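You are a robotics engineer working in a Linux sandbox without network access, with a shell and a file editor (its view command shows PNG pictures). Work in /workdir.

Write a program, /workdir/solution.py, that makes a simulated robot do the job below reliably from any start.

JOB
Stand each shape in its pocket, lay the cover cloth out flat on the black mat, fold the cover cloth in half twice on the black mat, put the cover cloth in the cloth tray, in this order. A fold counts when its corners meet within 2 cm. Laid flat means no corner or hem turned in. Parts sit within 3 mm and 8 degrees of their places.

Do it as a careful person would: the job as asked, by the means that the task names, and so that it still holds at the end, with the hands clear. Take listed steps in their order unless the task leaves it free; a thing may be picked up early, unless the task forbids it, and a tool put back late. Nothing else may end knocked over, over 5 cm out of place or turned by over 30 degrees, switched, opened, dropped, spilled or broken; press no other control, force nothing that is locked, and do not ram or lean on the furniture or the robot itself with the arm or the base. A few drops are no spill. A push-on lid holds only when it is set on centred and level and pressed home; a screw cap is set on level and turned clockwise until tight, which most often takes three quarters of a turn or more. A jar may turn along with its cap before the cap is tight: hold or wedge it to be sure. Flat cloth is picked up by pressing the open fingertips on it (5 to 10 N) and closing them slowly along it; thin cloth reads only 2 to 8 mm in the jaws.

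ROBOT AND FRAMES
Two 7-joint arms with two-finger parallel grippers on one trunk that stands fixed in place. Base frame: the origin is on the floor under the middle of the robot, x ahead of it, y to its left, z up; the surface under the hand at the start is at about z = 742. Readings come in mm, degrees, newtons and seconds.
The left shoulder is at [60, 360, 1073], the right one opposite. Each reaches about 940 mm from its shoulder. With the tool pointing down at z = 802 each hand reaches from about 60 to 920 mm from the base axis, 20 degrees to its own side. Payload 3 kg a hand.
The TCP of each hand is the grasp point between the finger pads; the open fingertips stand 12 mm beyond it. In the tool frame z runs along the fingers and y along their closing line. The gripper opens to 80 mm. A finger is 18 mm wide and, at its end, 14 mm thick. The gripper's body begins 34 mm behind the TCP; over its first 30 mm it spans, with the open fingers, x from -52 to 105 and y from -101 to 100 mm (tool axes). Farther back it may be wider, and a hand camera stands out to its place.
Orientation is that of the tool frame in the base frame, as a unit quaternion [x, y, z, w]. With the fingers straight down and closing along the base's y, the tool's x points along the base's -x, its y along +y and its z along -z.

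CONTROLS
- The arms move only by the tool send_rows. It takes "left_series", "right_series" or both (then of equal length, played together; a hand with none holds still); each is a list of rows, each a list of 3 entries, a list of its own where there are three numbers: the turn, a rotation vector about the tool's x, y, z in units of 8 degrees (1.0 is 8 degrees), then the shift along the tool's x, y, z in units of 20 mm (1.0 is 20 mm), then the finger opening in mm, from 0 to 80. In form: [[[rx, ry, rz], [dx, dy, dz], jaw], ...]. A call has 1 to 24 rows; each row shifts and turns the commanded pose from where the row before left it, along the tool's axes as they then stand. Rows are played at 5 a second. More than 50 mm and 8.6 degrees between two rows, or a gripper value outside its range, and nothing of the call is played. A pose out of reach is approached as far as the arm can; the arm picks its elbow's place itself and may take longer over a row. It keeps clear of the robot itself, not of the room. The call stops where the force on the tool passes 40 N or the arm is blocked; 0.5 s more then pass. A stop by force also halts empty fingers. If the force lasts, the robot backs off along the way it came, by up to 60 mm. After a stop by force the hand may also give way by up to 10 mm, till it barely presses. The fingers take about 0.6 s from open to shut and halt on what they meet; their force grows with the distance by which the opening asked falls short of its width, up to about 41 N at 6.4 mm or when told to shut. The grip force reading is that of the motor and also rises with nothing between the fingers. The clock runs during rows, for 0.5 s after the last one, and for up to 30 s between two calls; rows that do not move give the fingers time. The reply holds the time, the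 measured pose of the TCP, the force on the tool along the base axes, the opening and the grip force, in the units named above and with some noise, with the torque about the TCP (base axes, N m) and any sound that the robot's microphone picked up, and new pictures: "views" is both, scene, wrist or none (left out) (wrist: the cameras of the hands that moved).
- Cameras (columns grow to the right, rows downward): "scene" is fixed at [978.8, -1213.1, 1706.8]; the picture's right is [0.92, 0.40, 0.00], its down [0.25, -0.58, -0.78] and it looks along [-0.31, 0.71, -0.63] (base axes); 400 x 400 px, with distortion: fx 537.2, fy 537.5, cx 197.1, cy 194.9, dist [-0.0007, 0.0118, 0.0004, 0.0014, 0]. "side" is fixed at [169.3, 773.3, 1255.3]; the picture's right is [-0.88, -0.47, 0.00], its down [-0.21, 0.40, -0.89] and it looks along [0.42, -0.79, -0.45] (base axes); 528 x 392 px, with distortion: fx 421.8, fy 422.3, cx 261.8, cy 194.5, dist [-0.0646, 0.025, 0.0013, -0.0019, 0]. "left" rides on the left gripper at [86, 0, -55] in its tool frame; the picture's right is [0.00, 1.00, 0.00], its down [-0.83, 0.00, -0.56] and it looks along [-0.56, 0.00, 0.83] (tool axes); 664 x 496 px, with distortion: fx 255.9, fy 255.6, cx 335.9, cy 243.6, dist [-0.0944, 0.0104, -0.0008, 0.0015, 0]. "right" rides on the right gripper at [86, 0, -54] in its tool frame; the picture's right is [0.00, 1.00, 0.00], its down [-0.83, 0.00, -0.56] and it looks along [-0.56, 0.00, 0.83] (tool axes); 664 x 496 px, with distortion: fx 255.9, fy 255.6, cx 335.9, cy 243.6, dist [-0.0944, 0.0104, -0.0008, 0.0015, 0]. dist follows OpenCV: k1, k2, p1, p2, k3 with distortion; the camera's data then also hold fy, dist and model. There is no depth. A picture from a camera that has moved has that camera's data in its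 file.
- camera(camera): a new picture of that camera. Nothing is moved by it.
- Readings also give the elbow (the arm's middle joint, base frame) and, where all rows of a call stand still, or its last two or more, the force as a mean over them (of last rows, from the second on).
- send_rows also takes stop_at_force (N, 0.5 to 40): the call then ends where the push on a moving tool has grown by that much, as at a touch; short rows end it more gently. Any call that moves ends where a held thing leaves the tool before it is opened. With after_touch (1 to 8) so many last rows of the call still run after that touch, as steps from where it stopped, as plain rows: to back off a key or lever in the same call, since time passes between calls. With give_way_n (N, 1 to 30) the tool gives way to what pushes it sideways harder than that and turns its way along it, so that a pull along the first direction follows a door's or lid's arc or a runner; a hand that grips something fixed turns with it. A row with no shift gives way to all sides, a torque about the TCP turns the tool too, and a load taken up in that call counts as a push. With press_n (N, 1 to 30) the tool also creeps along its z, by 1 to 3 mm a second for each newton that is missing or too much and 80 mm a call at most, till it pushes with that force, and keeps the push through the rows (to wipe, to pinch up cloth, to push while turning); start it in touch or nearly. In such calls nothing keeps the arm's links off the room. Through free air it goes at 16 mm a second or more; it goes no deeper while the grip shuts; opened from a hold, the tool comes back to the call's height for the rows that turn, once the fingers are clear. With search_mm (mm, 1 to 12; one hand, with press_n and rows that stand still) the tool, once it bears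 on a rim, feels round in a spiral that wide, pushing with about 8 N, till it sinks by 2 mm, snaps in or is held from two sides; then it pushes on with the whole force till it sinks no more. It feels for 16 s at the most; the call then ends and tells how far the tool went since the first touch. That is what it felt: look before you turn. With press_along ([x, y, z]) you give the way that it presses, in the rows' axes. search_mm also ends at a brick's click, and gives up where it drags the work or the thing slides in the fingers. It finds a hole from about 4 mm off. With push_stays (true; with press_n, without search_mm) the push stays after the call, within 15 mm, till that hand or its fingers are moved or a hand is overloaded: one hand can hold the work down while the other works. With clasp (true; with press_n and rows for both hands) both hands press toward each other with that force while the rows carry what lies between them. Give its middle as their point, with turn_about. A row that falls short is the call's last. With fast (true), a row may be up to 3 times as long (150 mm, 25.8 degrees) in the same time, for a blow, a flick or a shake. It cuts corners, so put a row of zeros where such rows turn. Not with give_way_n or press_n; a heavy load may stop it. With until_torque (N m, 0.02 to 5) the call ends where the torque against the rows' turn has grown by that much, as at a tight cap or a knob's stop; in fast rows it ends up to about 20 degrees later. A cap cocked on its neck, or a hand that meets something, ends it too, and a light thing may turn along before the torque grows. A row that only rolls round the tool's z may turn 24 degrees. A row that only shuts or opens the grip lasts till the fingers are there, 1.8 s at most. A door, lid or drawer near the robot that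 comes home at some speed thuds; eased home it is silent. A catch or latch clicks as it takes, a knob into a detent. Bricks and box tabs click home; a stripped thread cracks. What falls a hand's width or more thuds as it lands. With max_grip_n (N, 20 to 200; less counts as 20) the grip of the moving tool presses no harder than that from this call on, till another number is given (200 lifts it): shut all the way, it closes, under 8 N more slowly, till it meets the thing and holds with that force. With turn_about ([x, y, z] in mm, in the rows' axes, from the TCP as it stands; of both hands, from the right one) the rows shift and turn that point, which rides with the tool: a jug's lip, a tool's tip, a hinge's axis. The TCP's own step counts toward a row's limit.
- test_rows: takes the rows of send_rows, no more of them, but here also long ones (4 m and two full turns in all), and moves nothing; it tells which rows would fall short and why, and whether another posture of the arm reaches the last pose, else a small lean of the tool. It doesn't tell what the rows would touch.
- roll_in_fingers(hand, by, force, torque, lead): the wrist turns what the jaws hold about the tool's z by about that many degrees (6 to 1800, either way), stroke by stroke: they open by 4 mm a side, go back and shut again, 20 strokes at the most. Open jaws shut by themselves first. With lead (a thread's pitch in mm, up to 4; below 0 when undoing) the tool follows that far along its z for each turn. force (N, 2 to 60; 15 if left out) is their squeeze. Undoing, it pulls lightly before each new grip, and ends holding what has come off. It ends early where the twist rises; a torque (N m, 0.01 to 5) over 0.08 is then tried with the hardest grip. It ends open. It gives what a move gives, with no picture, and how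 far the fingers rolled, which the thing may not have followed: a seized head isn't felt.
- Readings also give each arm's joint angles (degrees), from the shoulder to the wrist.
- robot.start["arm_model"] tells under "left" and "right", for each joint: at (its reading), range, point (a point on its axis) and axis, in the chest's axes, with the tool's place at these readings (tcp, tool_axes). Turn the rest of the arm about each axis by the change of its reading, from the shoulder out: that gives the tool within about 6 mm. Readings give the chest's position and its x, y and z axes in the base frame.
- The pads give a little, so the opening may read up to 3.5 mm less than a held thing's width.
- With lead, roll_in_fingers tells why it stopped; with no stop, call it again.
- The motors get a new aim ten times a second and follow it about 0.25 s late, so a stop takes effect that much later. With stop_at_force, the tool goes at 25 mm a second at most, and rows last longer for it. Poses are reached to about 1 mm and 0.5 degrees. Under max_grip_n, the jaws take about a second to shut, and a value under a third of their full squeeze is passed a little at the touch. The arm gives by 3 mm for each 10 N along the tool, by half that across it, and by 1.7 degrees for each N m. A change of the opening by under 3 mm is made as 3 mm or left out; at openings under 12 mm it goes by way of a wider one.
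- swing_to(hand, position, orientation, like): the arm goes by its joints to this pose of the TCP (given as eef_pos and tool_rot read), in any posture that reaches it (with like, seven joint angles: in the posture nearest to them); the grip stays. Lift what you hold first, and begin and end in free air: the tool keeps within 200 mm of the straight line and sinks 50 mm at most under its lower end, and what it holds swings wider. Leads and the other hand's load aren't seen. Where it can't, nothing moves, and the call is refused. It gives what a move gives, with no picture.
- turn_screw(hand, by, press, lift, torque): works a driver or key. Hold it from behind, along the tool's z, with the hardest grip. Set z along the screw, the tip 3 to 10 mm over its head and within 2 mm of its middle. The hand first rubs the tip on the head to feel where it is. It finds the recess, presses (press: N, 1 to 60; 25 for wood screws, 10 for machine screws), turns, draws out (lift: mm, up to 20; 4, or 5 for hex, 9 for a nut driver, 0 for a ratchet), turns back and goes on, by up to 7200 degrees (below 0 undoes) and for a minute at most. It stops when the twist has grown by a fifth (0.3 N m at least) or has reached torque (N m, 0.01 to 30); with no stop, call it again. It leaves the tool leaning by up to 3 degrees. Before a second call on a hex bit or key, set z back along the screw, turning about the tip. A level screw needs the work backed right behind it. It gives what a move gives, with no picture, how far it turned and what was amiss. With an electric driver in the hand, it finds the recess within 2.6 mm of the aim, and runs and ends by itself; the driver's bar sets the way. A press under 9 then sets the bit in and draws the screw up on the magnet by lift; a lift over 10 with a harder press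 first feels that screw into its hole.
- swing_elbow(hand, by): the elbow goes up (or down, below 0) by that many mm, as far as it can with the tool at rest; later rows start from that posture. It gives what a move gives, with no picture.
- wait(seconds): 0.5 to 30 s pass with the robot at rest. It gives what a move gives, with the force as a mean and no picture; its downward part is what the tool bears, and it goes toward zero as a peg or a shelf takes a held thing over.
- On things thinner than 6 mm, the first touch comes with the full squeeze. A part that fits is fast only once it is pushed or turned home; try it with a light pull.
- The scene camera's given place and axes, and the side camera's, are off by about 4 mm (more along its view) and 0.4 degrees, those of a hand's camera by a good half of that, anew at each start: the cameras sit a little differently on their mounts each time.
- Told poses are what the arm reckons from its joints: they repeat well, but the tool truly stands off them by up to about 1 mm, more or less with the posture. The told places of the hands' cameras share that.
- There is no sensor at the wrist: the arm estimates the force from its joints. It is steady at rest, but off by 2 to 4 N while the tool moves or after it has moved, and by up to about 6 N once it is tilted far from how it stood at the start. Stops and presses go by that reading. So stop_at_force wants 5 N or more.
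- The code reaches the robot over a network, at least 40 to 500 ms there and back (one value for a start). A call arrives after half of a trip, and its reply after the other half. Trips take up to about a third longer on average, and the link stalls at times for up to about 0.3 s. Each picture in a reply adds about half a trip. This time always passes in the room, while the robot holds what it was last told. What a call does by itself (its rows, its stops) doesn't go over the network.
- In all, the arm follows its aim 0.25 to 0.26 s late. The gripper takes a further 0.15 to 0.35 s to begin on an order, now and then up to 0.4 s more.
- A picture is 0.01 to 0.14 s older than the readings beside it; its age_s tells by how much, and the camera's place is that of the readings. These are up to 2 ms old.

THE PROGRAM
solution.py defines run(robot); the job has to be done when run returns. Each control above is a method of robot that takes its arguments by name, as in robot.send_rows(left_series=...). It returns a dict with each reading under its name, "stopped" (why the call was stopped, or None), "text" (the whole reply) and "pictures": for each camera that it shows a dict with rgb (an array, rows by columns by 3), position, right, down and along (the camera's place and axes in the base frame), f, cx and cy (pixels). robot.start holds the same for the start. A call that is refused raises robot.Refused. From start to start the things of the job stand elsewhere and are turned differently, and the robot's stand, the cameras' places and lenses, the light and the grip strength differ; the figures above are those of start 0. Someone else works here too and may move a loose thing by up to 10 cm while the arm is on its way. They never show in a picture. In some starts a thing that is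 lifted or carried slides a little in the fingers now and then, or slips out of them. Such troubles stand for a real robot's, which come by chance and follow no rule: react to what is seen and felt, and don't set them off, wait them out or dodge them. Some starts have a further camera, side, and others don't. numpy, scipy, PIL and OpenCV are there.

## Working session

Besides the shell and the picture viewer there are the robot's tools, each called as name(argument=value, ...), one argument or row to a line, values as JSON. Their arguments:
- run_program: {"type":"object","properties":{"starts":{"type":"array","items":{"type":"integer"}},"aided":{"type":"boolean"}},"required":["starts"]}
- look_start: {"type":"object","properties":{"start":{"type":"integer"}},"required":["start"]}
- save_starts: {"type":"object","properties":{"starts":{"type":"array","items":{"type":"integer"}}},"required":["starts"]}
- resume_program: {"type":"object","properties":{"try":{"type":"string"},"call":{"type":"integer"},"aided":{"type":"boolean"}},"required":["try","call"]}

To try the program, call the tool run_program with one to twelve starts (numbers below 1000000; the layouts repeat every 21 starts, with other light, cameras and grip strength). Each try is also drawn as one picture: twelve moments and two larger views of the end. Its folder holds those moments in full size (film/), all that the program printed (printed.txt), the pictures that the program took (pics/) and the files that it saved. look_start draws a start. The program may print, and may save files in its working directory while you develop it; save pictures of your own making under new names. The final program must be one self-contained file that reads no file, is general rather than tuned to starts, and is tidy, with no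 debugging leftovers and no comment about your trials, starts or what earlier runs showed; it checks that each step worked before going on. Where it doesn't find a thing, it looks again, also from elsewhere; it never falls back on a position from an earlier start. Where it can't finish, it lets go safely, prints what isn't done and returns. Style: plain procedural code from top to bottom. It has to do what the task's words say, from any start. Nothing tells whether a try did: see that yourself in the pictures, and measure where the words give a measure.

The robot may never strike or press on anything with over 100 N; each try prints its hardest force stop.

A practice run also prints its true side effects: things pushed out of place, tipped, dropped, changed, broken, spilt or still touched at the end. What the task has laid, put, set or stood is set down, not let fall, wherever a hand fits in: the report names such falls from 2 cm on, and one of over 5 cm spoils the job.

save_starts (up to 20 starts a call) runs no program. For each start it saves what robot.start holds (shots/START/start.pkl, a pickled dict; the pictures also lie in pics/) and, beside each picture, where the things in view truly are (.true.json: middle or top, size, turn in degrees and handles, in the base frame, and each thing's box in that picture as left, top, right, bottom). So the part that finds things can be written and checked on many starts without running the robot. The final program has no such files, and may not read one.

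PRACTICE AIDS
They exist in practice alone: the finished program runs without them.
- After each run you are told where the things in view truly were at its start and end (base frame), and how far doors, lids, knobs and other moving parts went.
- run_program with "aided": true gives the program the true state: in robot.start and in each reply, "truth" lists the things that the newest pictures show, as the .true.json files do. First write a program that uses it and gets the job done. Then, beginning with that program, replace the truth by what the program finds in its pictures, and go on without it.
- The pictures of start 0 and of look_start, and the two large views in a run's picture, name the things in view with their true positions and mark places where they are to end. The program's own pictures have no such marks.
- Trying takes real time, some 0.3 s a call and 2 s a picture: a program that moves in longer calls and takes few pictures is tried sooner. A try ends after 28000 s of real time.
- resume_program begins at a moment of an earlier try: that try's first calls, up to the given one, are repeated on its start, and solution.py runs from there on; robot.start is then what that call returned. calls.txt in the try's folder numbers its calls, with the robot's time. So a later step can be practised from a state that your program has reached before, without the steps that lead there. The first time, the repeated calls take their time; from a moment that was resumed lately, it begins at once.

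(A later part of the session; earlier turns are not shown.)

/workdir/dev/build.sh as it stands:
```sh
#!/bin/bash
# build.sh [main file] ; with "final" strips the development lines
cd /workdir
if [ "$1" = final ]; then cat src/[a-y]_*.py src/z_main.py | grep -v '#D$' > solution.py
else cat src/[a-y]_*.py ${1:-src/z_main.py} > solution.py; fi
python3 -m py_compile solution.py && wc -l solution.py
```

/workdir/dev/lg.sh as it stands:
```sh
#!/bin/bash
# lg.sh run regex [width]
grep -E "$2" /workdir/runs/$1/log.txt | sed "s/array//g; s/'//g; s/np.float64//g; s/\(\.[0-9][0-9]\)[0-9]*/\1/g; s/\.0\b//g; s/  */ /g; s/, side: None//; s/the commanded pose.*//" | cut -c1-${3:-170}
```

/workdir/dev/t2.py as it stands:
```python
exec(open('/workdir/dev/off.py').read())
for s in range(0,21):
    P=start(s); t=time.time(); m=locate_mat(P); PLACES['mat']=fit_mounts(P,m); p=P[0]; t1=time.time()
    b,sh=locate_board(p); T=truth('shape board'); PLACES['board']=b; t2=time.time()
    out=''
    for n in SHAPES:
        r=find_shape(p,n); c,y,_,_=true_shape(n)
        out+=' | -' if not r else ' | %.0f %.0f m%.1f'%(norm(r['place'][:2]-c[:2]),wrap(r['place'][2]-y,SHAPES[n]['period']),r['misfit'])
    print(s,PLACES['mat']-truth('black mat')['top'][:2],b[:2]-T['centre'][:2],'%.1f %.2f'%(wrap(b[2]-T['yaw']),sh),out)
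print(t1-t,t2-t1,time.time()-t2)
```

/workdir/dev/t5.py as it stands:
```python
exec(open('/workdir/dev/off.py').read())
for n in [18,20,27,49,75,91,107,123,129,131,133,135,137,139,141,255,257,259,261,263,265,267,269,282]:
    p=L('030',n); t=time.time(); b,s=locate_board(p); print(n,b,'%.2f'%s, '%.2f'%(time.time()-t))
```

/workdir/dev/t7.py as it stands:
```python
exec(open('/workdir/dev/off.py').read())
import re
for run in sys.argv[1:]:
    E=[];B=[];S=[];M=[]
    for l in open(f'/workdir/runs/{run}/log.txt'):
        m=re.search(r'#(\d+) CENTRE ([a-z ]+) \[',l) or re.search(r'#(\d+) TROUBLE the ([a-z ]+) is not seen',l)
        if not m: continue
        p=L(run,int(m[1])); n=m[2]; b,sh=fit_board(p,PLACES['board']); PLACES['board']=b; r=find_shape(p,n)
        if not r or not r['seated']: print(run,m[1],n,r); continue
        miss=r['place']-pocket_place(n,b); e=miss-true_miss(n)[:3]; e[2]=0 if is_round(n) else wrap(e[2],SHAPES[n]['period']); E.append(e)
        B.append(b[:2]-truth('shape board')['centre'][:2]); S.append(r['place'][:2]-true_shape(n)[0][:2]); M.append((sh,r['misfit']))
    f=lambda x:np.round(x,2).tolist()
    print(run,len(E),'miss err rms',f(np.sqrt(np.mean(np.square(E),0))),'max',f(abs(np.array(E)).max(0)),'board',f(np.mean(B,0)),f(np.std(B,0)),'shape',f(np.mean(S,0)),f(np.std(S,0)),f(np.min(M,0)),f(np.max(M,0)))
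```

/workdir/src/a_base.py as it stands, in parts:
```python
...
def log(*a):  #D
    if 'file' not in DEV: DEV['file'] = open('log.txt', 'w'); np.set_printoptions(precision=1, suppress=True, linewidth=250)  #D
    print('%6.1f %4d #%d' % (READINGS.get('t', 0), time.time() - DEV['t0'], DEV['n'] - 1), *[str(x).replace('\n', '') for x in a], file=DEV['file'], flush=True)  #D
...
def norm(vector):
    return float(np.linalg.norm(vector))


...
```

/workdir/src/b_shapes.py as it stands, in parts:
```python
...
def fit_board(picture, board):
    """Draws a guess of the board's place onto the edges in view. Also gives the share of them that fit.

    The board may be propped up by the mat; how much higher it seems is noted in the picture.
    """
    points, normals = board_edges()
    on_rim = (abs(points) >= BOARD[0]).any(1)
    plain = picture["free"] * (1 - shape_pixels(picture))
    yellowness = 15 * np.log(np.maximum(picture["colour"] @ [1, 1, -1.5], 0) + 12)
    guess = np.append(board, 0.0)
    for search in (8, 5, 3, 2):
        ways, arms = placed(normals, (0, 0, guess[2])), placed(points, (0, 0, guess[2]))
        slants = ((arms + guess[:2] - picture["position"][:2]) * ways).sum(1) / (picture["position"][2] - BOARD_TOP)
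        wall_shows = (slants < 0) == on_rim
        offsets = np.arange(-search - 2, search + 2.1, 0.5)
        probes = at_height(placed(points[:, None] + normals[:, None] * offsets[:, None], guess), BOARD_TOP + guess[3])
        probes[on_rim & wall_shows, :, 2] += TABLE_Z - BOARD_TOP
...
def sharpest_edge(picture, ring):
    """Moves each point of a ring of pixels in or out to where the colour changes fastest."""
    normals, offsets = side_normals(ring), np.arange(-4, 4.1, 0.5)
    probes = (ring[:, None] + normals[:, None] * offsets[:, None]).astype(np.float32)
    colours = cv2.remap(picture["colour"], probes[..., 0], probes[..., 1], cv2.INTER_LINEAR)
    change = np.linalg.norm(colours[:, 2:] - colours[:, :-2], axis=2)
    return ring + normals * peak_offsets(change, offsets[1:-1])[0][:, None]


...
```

```bash
cd /workdir && python3 - <<'EOF'
b=open('src/b_shapes.py').read()
b=b.replace('15 * np.log(np.maximum(picture["colour"] @ [1, 1, -1.5], 0) + 12)','20 + picture["colour"] @ [0.5, 0.5, -0.8]')
b=b.replace('''    change = np.linalg.norm(colours[:, 2:]''','''    colours -= 0.75 * colours.mean(2, keepdims=True)
    change = np.linalg.norm(colours[:, 2:]''').replace('np.arange(-4, 4.1, 0.5)','np.arange(-3.5, 3.6, 0.5)')
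open('src/b_shapes.py','w').write(b)
EOF
python3 dev/t2.py | cut -d'|' -f1 | awk '{printf "%s ", $NF}'; echo;  python3 dev/t7.py 031_start0 031_start1 031_start10 031_start16;  python3 dev/t5.py | tr '\n' '|'; dev/build.sh dev/m_fall.py
```

```text
0.78 0.88 0.86 0.71 0.75 0.84 0.80 0.81 0.73 0.83 0.20 0.82 0.77 0.85 0.76 0.78 0.88 0.78 0.84 0.73 0.74 0.5755550861358643 
031_start0 16 miss err rms [0.88, 0.32, 0.47] max [2.01, 0.68, 1.22] board [-0.24, 0.51] [0.33, 0.42] shape [-0.3, 0.55] [0.56, 0.4] [0.5, 0.2] [0.84, 0.94]
031_start1 19 miss err rms [0.52, 0.6, 0.4] max [0.89, 1.4, 0.67] board [1.22, 0.32] [0.3, 0.24] shape [0.8, 0.34] [0.36, 0.29] [0.72, 0.2] [0.87, 0.89]
031_start10 13 miss err rms [0.62, 0.34, 0.5] max [1.25, 1.1, 0.94] board [-0.27, -0.45] [0.25, 0.25] shape [-0.6, -0.36] [0.46, 0.38] [0.72, 0.14] [0.85, 0.35]
031_start16 14 miss err rms [0.44, 0.5, 0.7] max [0.93, 0.8, 1.29] board [0.4, 0.49] [0.32, 0.2] shape [0.07, 0.19] [0.24, 0.54] [0.76, 0.2] [0.88, 0.76]
18 [725.6 285.4 222.4] 0.90 0.54|20 [725.  285.9 222.3] 0.85 0.56|27 [725.4 284.7 222.3] 0.91 0.57|49 [725.7 285.4 222.5] 0.72 0.57|75 [724.6 285.  222.3] 0.80 0.56|91 [725.7 285.8 222.3] 0.70 0.56|107 [725.7 284.6 222.1] 0.73 0.55|123 [732.3 280.  218.1] 0.23 0.53|129 [725.4 286.7 222.5] 0.71 0.56|131 [717.7 292.9 216.9] 0.14 0.53|133 [736. 285. 224.] 0.00 0.59|135 [725.7 286.8 222.6] 0.61 0.56|137 [724.8 287.  222.5] 0.77 0.55|139 [725.6 286.  222.5] 0.52 0.58|141 [700. 288. 224.] 0.00 0.52|255 [725.5 286.6 222.5] 0.74 0.31|257 [725.8 286.8 222.5] 0.74 0.48|259 [729.5 290.1 222.8] 0.53 0.61|261 [723.5 295.3 227.7] 0.19 0.55|263 [725.  287.  222.5] 0.76 0.53|265 [725.4 286.3 222.4] 0.54 0.52|267 [703. 288. 224.] 0.00 0.50|269 [725.2 286.5 222.5] 0.70 0.52|282 [725.3 286.1 222.5] 0.79 0.51|1094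 solution.py
```

run_program(
  starts=[26,31],
  aided=true,
)

```text
start 26: the program ran to its end; ended at 1408 s after 962 calls; force stops 3, the hardest at 40 N; side effects: none; picture: runs/032_start26/film.png
truly, at the start (base frame, mm): shape board middle [726.0, 286.0, 750.0], turned -138.0 degrees; square prism middle [538.0, 350.0, 762.0], turned 6.0 degrees; thick cylinder middle [480.0, 256.0, 758.0], turned -84.0 degrees; hexagonal prism middle [514.0, 175.0, 761.0], turned 121.0 degrees; triangular prism middle [444.0, 339.0, 760.0], turned -114.0 degrees; thin cylinder middle [558.0, 244.0, 765.0], turned 81.0 degrees; flat slab middle [442.0, 179.0, 758.0], turned -108.0 degrees; diamond prism middle [512.0, 408.0, 760.0], turned -23.0 degrees; oval prism middle [674.0, 461.0, 759.0], turned -97.0 degrees; cover cloth middle [652.0, -38.0, 763.0], its own corners [[544.0, 43.0, 750.0], [596.0, -104.0, 743.0], [652.0, -55.0, 793.0], [719.0, 68.0, 743.0]], 28% lying open; black mat top [630.0, -70.0, 742.0], turned -90.0 degrees; cloth tray top [572.0, -492.0, 744.0], turned -102.0 degrees
truly, at the end (base frame, mm): shape board middle [726.0, 286.0, 750.0], turned -138.0 degrees; square prism middle [816.0, 325.0, 768.0], turned 42.0 degrees; thick cylinder middle [768.0, 284.0, 764.0], turned -88.0 degrees; hexagonal prism middle [723.0, 241.0, 767.0], turned 163.0 degrees; triangular prism middle [586.0, 339.0, 748.0], turned -117.0 degrees; thin cylinder middle [615.0, 387.0, 752.0], turned 90.0 degrees; flat slab middle [727.0, 330.0, 764.0], turned 42.0 degrees; diamond prism middle [681.0, 288.0, 766.0], turned 42.0 degrees; oval prism middle [636.0, 246.0, 765.0], turned -138.0 degrees; cover cloth middle [652.0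, -38.0, 763.0], its own corners [[544.0, 43.0, 750.0], [596.0, -104.0, 743.0], [652.0, -55.0, 793.0], [719.0, 68.0, 743.0]], 28% lying open; black mat top [630.0, -70.0, 742.0], turned -90.0 degrees; cloth tray top [572.0, -492.0, 744.0], turned -102.0 degrees; cloth tray middle [572.0, -492.0, 757.0], turned -102.0 degrees
Looking again: the fingers closed on nothing

start 31: the program ran to its end; ended at 386 s after 198 calls; force stops 0; side effects: none; picture: runs/032_start31/film.png
truly, at the start (base frame, mm): shape board middle [717.0, 381.0, 750.0], turned 87.0 degrees; square prism middle [552.0, 249.0, 762.0], turned -32.0 degrees; thick cylinder middle [409.0, 282.0, 758.0], turned -133.0 degrees; hexagonal prism middle [594.0, 314.0, 761.0], turned -158.0 degrees; triangular prism middle [430.0, 370.0, 760.0], turned -165.0 degrees; thin cylinder middle [506.0, 491.0, 765.0], turned 116.0 degrees; flat slab middle [615.0, 215.0, 758.0], turned 167.0 degrees; diamond prism middle [490.0, 183.0, 760.0], turned 64.0 degrees; oval prism middle [537.0, 409.0, 759.0], turned 4.0 degrees; cover cloth middle [564.0, -75.0, 762.0], its own corners [[487.0, 4.0, 743.0], [483.0, -103.0, 744.0], [565.0, -99.0, 793.0], [671.0, -4.0, 745.0]], 29% lying open; black mat top [580.0, -70.0, 742.0], turned -90.0 degrees; cloth tray top [559.0, -478.0, 744.0], turned -71.0 degrees; cloth tray middle [559.0, -478.0, 757.0], turned -71.0 degrees
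truly, at the end (base frame, mm): shape board middle [715.0, 380.0, 750.0], turned 86.0 degrees; square prism middle [677.0, 290.0, 768.0], turned 176.0 degrees; thick cylinder middle [683.0, 351.0, 764.0], turned -112.0 degrees; hexagonal prism middle [685.0, 413.0, 767.0], turned 146.0 degrees; triangular prism middle [692.0, 470.0, 766.0], turned -153.0 degrees; thin cylinder middle [739.0, 285.0, 771.0], turned 91.0 degrees; flat slab middle [743.0, 346.0, 764.0], turned -93.0 degrees; diamond prism middle [747.0, 409.0, 766.0], turned 86.0 degrees; oval prism middle [752.0, 471.0, 765.0], turned 87.0 degrees; cover cloth middle [564.0, -75.0, 762.0], its own corners [[487.0, 4.0, 743.0], [483.0, -103.0, 744.0], [565.0, -99.0, 793.0], [671.0, -4.0, 745.0]], 29% lying open; black mat top [580.0, -70.0, 742.0], turned -90.0 degrees; cloth tray top [559.0, -478.0, 744.0], turned -71.0 degrees; cloth tray middle [559.0, -478.0, 757.0], turned -71.0 degrees
```

```bash
cd /workdir; dev/lg.sh 032_start31 'CLOSE|RAISE|TROUBLE|SEARCH|SWUNG' 150 | sed 's/place: //; s/misfit//; s/foot: //; s/seated: //' | head -22; echo; dev/lg.sh 032_start26 'CLOSE|RAISE|TROUBLE|SEARCH|SWUNG' 150 | sed 's/place: //; s/misfit//; s/foot: //; s/seated: //' | head -42
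```

```text
 71.4 90 #32 CLOSE diamond {([435.4, 186.6, 3.9]), : 0.43, 740, side: 31.3, False} [[436, 186, 752], 95, 90, [728, 776]]
 93.2 115 #42 CLOSE oval {([536.7, 403.1, 180.2]), : 0.51, 740, side: 0, False} [[538, 403, 754], 91, 90, [737, 770]]
 102.3 123 #46 LAY TROUBLE the fingers closed on nothing
 123 150 #56 CLOSE square {([494. , 222.9, 30.6]), : 0.44, 740, side: 0, False} [[495, 222, 754], 120, 90, [740, 768]]
 141.7 177 #64 CLOSE thick cylinder {([491.6, 269.5, -0.2]), : 0.35, 740, False} [[493, 270, 758], -124, 0, [740, 776]]
 156.5 196 #72 SEARCHED thick cylinder [ 0.2 0.8 -0.5 0.3 -0.5 -0.3]
 163.5 204 #77 CLOSE slab {([614.4, 214.6, -13.3]), : 0.37, 740, False} [[615, 215, 758], 167, 0, [740, 776]]
 184.5 228 #89 CLOSE triangle {([427.9, 375.2, 74.2]), : 0.44, 740, False} [[428.6, 375.3, 760], -165, 0, [740, 780]]
 205.4 255 #101 CLOSE hexagon {([592.8, 314.3, 22.6]), : 0.43, 740, False} [[594, 314, 761], -158, 0, [740, 782]]
 227 283 #113 CLOSE thin cylinder {([504.7, 491. , 7.3]), : 0.34, 740, False} [[506, 491, 765], 116, 0, [740, 790]]
 247 313 #121 SEARCHED thin cylinder [-5.6 -1. -0.8 0.2 1.1 -0.3]
 249.8 319 #124 RAISE square 0 -20 [ 10.6 4.3 4. -2.2 10.4 4.2 -inf -inf 15.7 -42.8]
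 254.9 325 #126 CLOSE square {([493.9, 221.9, 210.1]), : 0.27, 740, side: 0, False} [[495, 222, 754], 120, 90, [740, 768]]
 275.6 350 #136 CLOSE square {([422.9, 318.3, 20.4]), : 0.41, 740, False} [[424, 318, 762], -160, 0, [740, 785]]
 278 353 #138 CLOSE square {([422.8, 318.3, 20.4]), : 0.42, 740, False} [[424, 318, 762], -160, 0, [740, 785]]
 293.5 376 #148 RAISE diamond 0 -20 [10.7 4.5 -inf -inf 10.3 4. 11.8 5.5 17.7 17.2]
 298.5 381 #150 CLOSE diamond {([435.7, 186.4, 3.7]), : 0.40, 740, side: 31.3, False} [[436, 186, 752], 95, 90, [728, 776]]
 318.6 406 #160 CLOSE diamond {([435.1, 197.4, -8.6]), : 0.28, 740, False} [None, None, None, None]
 320.8 409 #162 CLOSE diamond {([434.9, 197.4, -8.1]), : 0.30, 740, False} [None, None, None, None]
 337.1 434 #172 RAISE oval 180 -20 [ 9.7 3.4 11.2 4.9 11.3 5.1 9.8 3.6 -17. 18.3]
 340.3 438 #174 CLOSE oval {([537.2, 403.2, 179.9]), : 0.59, 740, side: 0, False} [[538, 403, 754], 91, 90, [737, 770]]
 361.3 462 #184 CLOSE oval {([510.2, 400.3, 101.6]), : 0.50, 740, False} [[511, 400, 759], 102, 180, [740, 778]]

 56.8 74 #30 CLOSE triangle {([452.2, 349.2, 9.3]), : 0.54, 740, side: 270, False} [[445.6, 353.1, 748], -81, 90, [723, 773
 76 97 #40 CLOSE thin cylinder {([615.3, 387. , 179.5]), : 0.35, 740, side: 0, False} [[615, 387, 752], 90, 90, [736, 768]]
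 97.8 122 #50 CLOSE slab {([473.2, 159.4, 90.1]), : 1.14, 740, False} [[473, 161, 758], 93, 180, [740, 776]]
 123 149 #61 CLOSE hexagon {([541.7, 186.4, 1. ]), : 0.43, 740, side: 90, False} [[542, 186, 756], -89, 90, [740, 773]]
 133.7 164 #67 CLOSE thick cylinder {([480. , 255.5, 0.9]), : 0.47, 740, False} [[480, 256, 758], -84, 0, [740, 776]]
 150.2 188 #79 CLOSE oval {([673.7, 460.7, 83. ]), : 0.46, 740, False} [[674, 461, 759], -97, 0, [740, 778]]
 166.3 206 #91 CLOSE slab {([472.8, 160.6, 93.5]), : 0.31, 740, False} [[473, 161, 758], 93, 180, [740, 776]]
 181.9 227 #103 CLOSE diamond {([512. , 407.8, 156.8]), : 0.30, 740, False} [[512, 408, 760], -23, 0, [740, 780]]
 198.2 249 #115 CLOSE square {([540. , 350.6, 6.5]), : 0.51, 740, False} [[540, 350, 762], 6, 0, [740, 785]]
 211.4 268 #125 RAISE hexagon 180 -20 [ 10.1 3.9 11.6 5.4 10.9 4.6 -inf -inf -58.5 17.9]
 214.6 272 #127 CLOSE hexagon {([541.8, 186.6, 181. ]), : 0.50, 740, side: 90, False} [[542, 186, 756], -89, 90, [740, 773]
 232.3 296 #137 CLOSE hexagon {([466.9, 188. , 20.4]), : 0.35, 740, False} [[467, 188, 761], -160, 180, [740, 782]]
 235 300 #139 CLOSE hexagon {([466.9, 188.5, 19.3]), : 0.43, 740, False} [[467, 188, 761], -160, 180, [740, 782]]
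 248.1 318 #149 RAISE triangle 0 -20 [11.1 4.8 -inf -inf 9.9 3.7 11.4 5.2 18. 10.9]
 252.1 323 #151 CLOSE triangle {([452.5, 349.3, 189.4]), : 0.50, 740, side: 270, False} [[445.6, 353.1, 748], -81, 90, [723
 270.8 342 #162 CLOSE triangle {([458.2, 352.3, 369.6]), : 0.47, 740, side: 270, False} [[451.6, 356.1, 748], -81, 90, [723
 270.8 342 #162 RAISE triangle 0 -20 [11.1 4.8 -inf -inf 9.9 3.7 11.4 5.2 18.1 4.1]
 274.8 347 #164 CLOSE triangle {([458.1, 352.6, 188.7]), : 0.54, 740, side: 270, False} [[451.6, 356.1, 748], -81, 90, [723
 280.1 352 #167 TROUBLE the fingers closed on nothing
 287.1 364 #171 RAISE triangle 0 -20 [12. 5.7 10.5 4.3 -inf -inf 10.5 4.2 18.9 -inf]
 291.8 370 #173 CLOSE triangle {([507.3, 364.3, 134.3]), : 0.49, 740, side: 270, False} [[506.2, 372, 748], -136, 90, [723,
 309.2 391 #184 CLOSE triangle {([507.6, 365.1, 315.1]), : 0.48, 740, side: 270, False} [[507.1, 372.9, 748], -135, 90, [72
 309.2 391 #184 RAISE triangle 0 -20 [12. 5.7 10.5 4.3 -inf -inf 10.5 4.2 19. -inf]
 312 394 #186 CLOSE triangle {([507.9, 365. , 315.3]), : 0.48, 740, side: 270, False} [[507.1, 372.9, 748], -135, 90, [723,
 330.1 412 #197 CLOSE triangle {([508.9, 365.2, 136.2]), : 0.52, 740, side: 270, False} [[508, 372.8, 748], -134, 90, [723,
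 330.1 412 #197 RAISE triangle 0 -20 [12. 5.7 10.5 4.2 -inf -inf 10.5 4.3 19. -inf]
 332.9 416 #199 CLOSE triangle {([509.4, 364.7, 136.3]), : 0.46, 740, side: 270, False} [[508, 372.8, 748], -134, 90, [723,
 351 436 #210 CLOSE triangle {([537.1, 340.7, 152.9]), : 0.53, 740, side: 270, False} [[534.1, 348.6, 748], -118, 90, [723,
 351 436 #210 RAISE triangle 0 -20 [11.7 5.4 10.2 3.9 -inf -inf 10.8 4.6 18.7 -inf]
 354.2 441 #212 CLOSE triangle {([537.6, 340.8, 332.9]), : 0.44, 740, side: 270, False} [[534.1, 348.6, 748], -118, 90, [72
 372.7 463 #223 CLOSE triangle {([537.1, 340.6, 333.3]), : 0.55, 740, side: 270, False} [[534.1, 347.5, 748], -117, 90, [72
 372.7 463 #223 RAISE triangle 0 -20 [11.7 5.4 10.2 3.9 -inf -inf 10.8 4.6 18.7 -inf]
 376 467 #225 CLOSE triangle {([537.7, 340.9, 333.4]), : 0.48, 740, side: 270, False} [[534.1, 347.5, 748], -117, 90, [723,
 394.8 489 #236 CLOSE triangle {([538.1, 341.2, 153.5]), : 0.53, 740, side: 270, False} [[535.1, 348.5, 748], -117, 90, [72
 394.8 489 #236 RAISE triangle 0 -20 [11.7 5.4 10.2 3.9 -inf -inf 10.8 4.6 18.7 -inf]
 398 493 #238 CLOSE triangle {([539.1, 341. , 333.3]), : 0.44, 740, side: 270, False} [[535.1, 348.5, 748], -117, 90, [723,
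 416.3 513 #249 CLOSE triangle {([548.4, 346.9, 329.1]), : 0.57, 740, side: 270, False} [[545.3, 354.8, 748], -121, 90, [72
 416.3 513 #249 RAISE triangle 0 -20 [11.7 5.5 10.2 4. -inf -inf 10.8 4.5 18.8 -inf]
 419.3 517 #251 CLOSE triangle {([548.4, 346.9, 328.8]), : 0.42, 740, side: 270, False} [[545.3, 354.8, 748], -121, 90, [72
 437.4 539 #262 CLOSE triangle {([548.1, 346.8, 328.6]), : 0.55, 740, side: 270, False} [[546.3, 353.9, 748], -122, 90, [72
 437.4 539 #262 RAISE triangle 0 -20 [11.7 5.5 10.2 4. -inf -inf 10.8 4.5 18.8 -inf]
 440.5 543 #264 CLOSE triangle {([548.9, 346.6, 328.2]), : 0.44, 740, side: 270, False} [[546.3, 353.9, 748], -122, 90, [72
```

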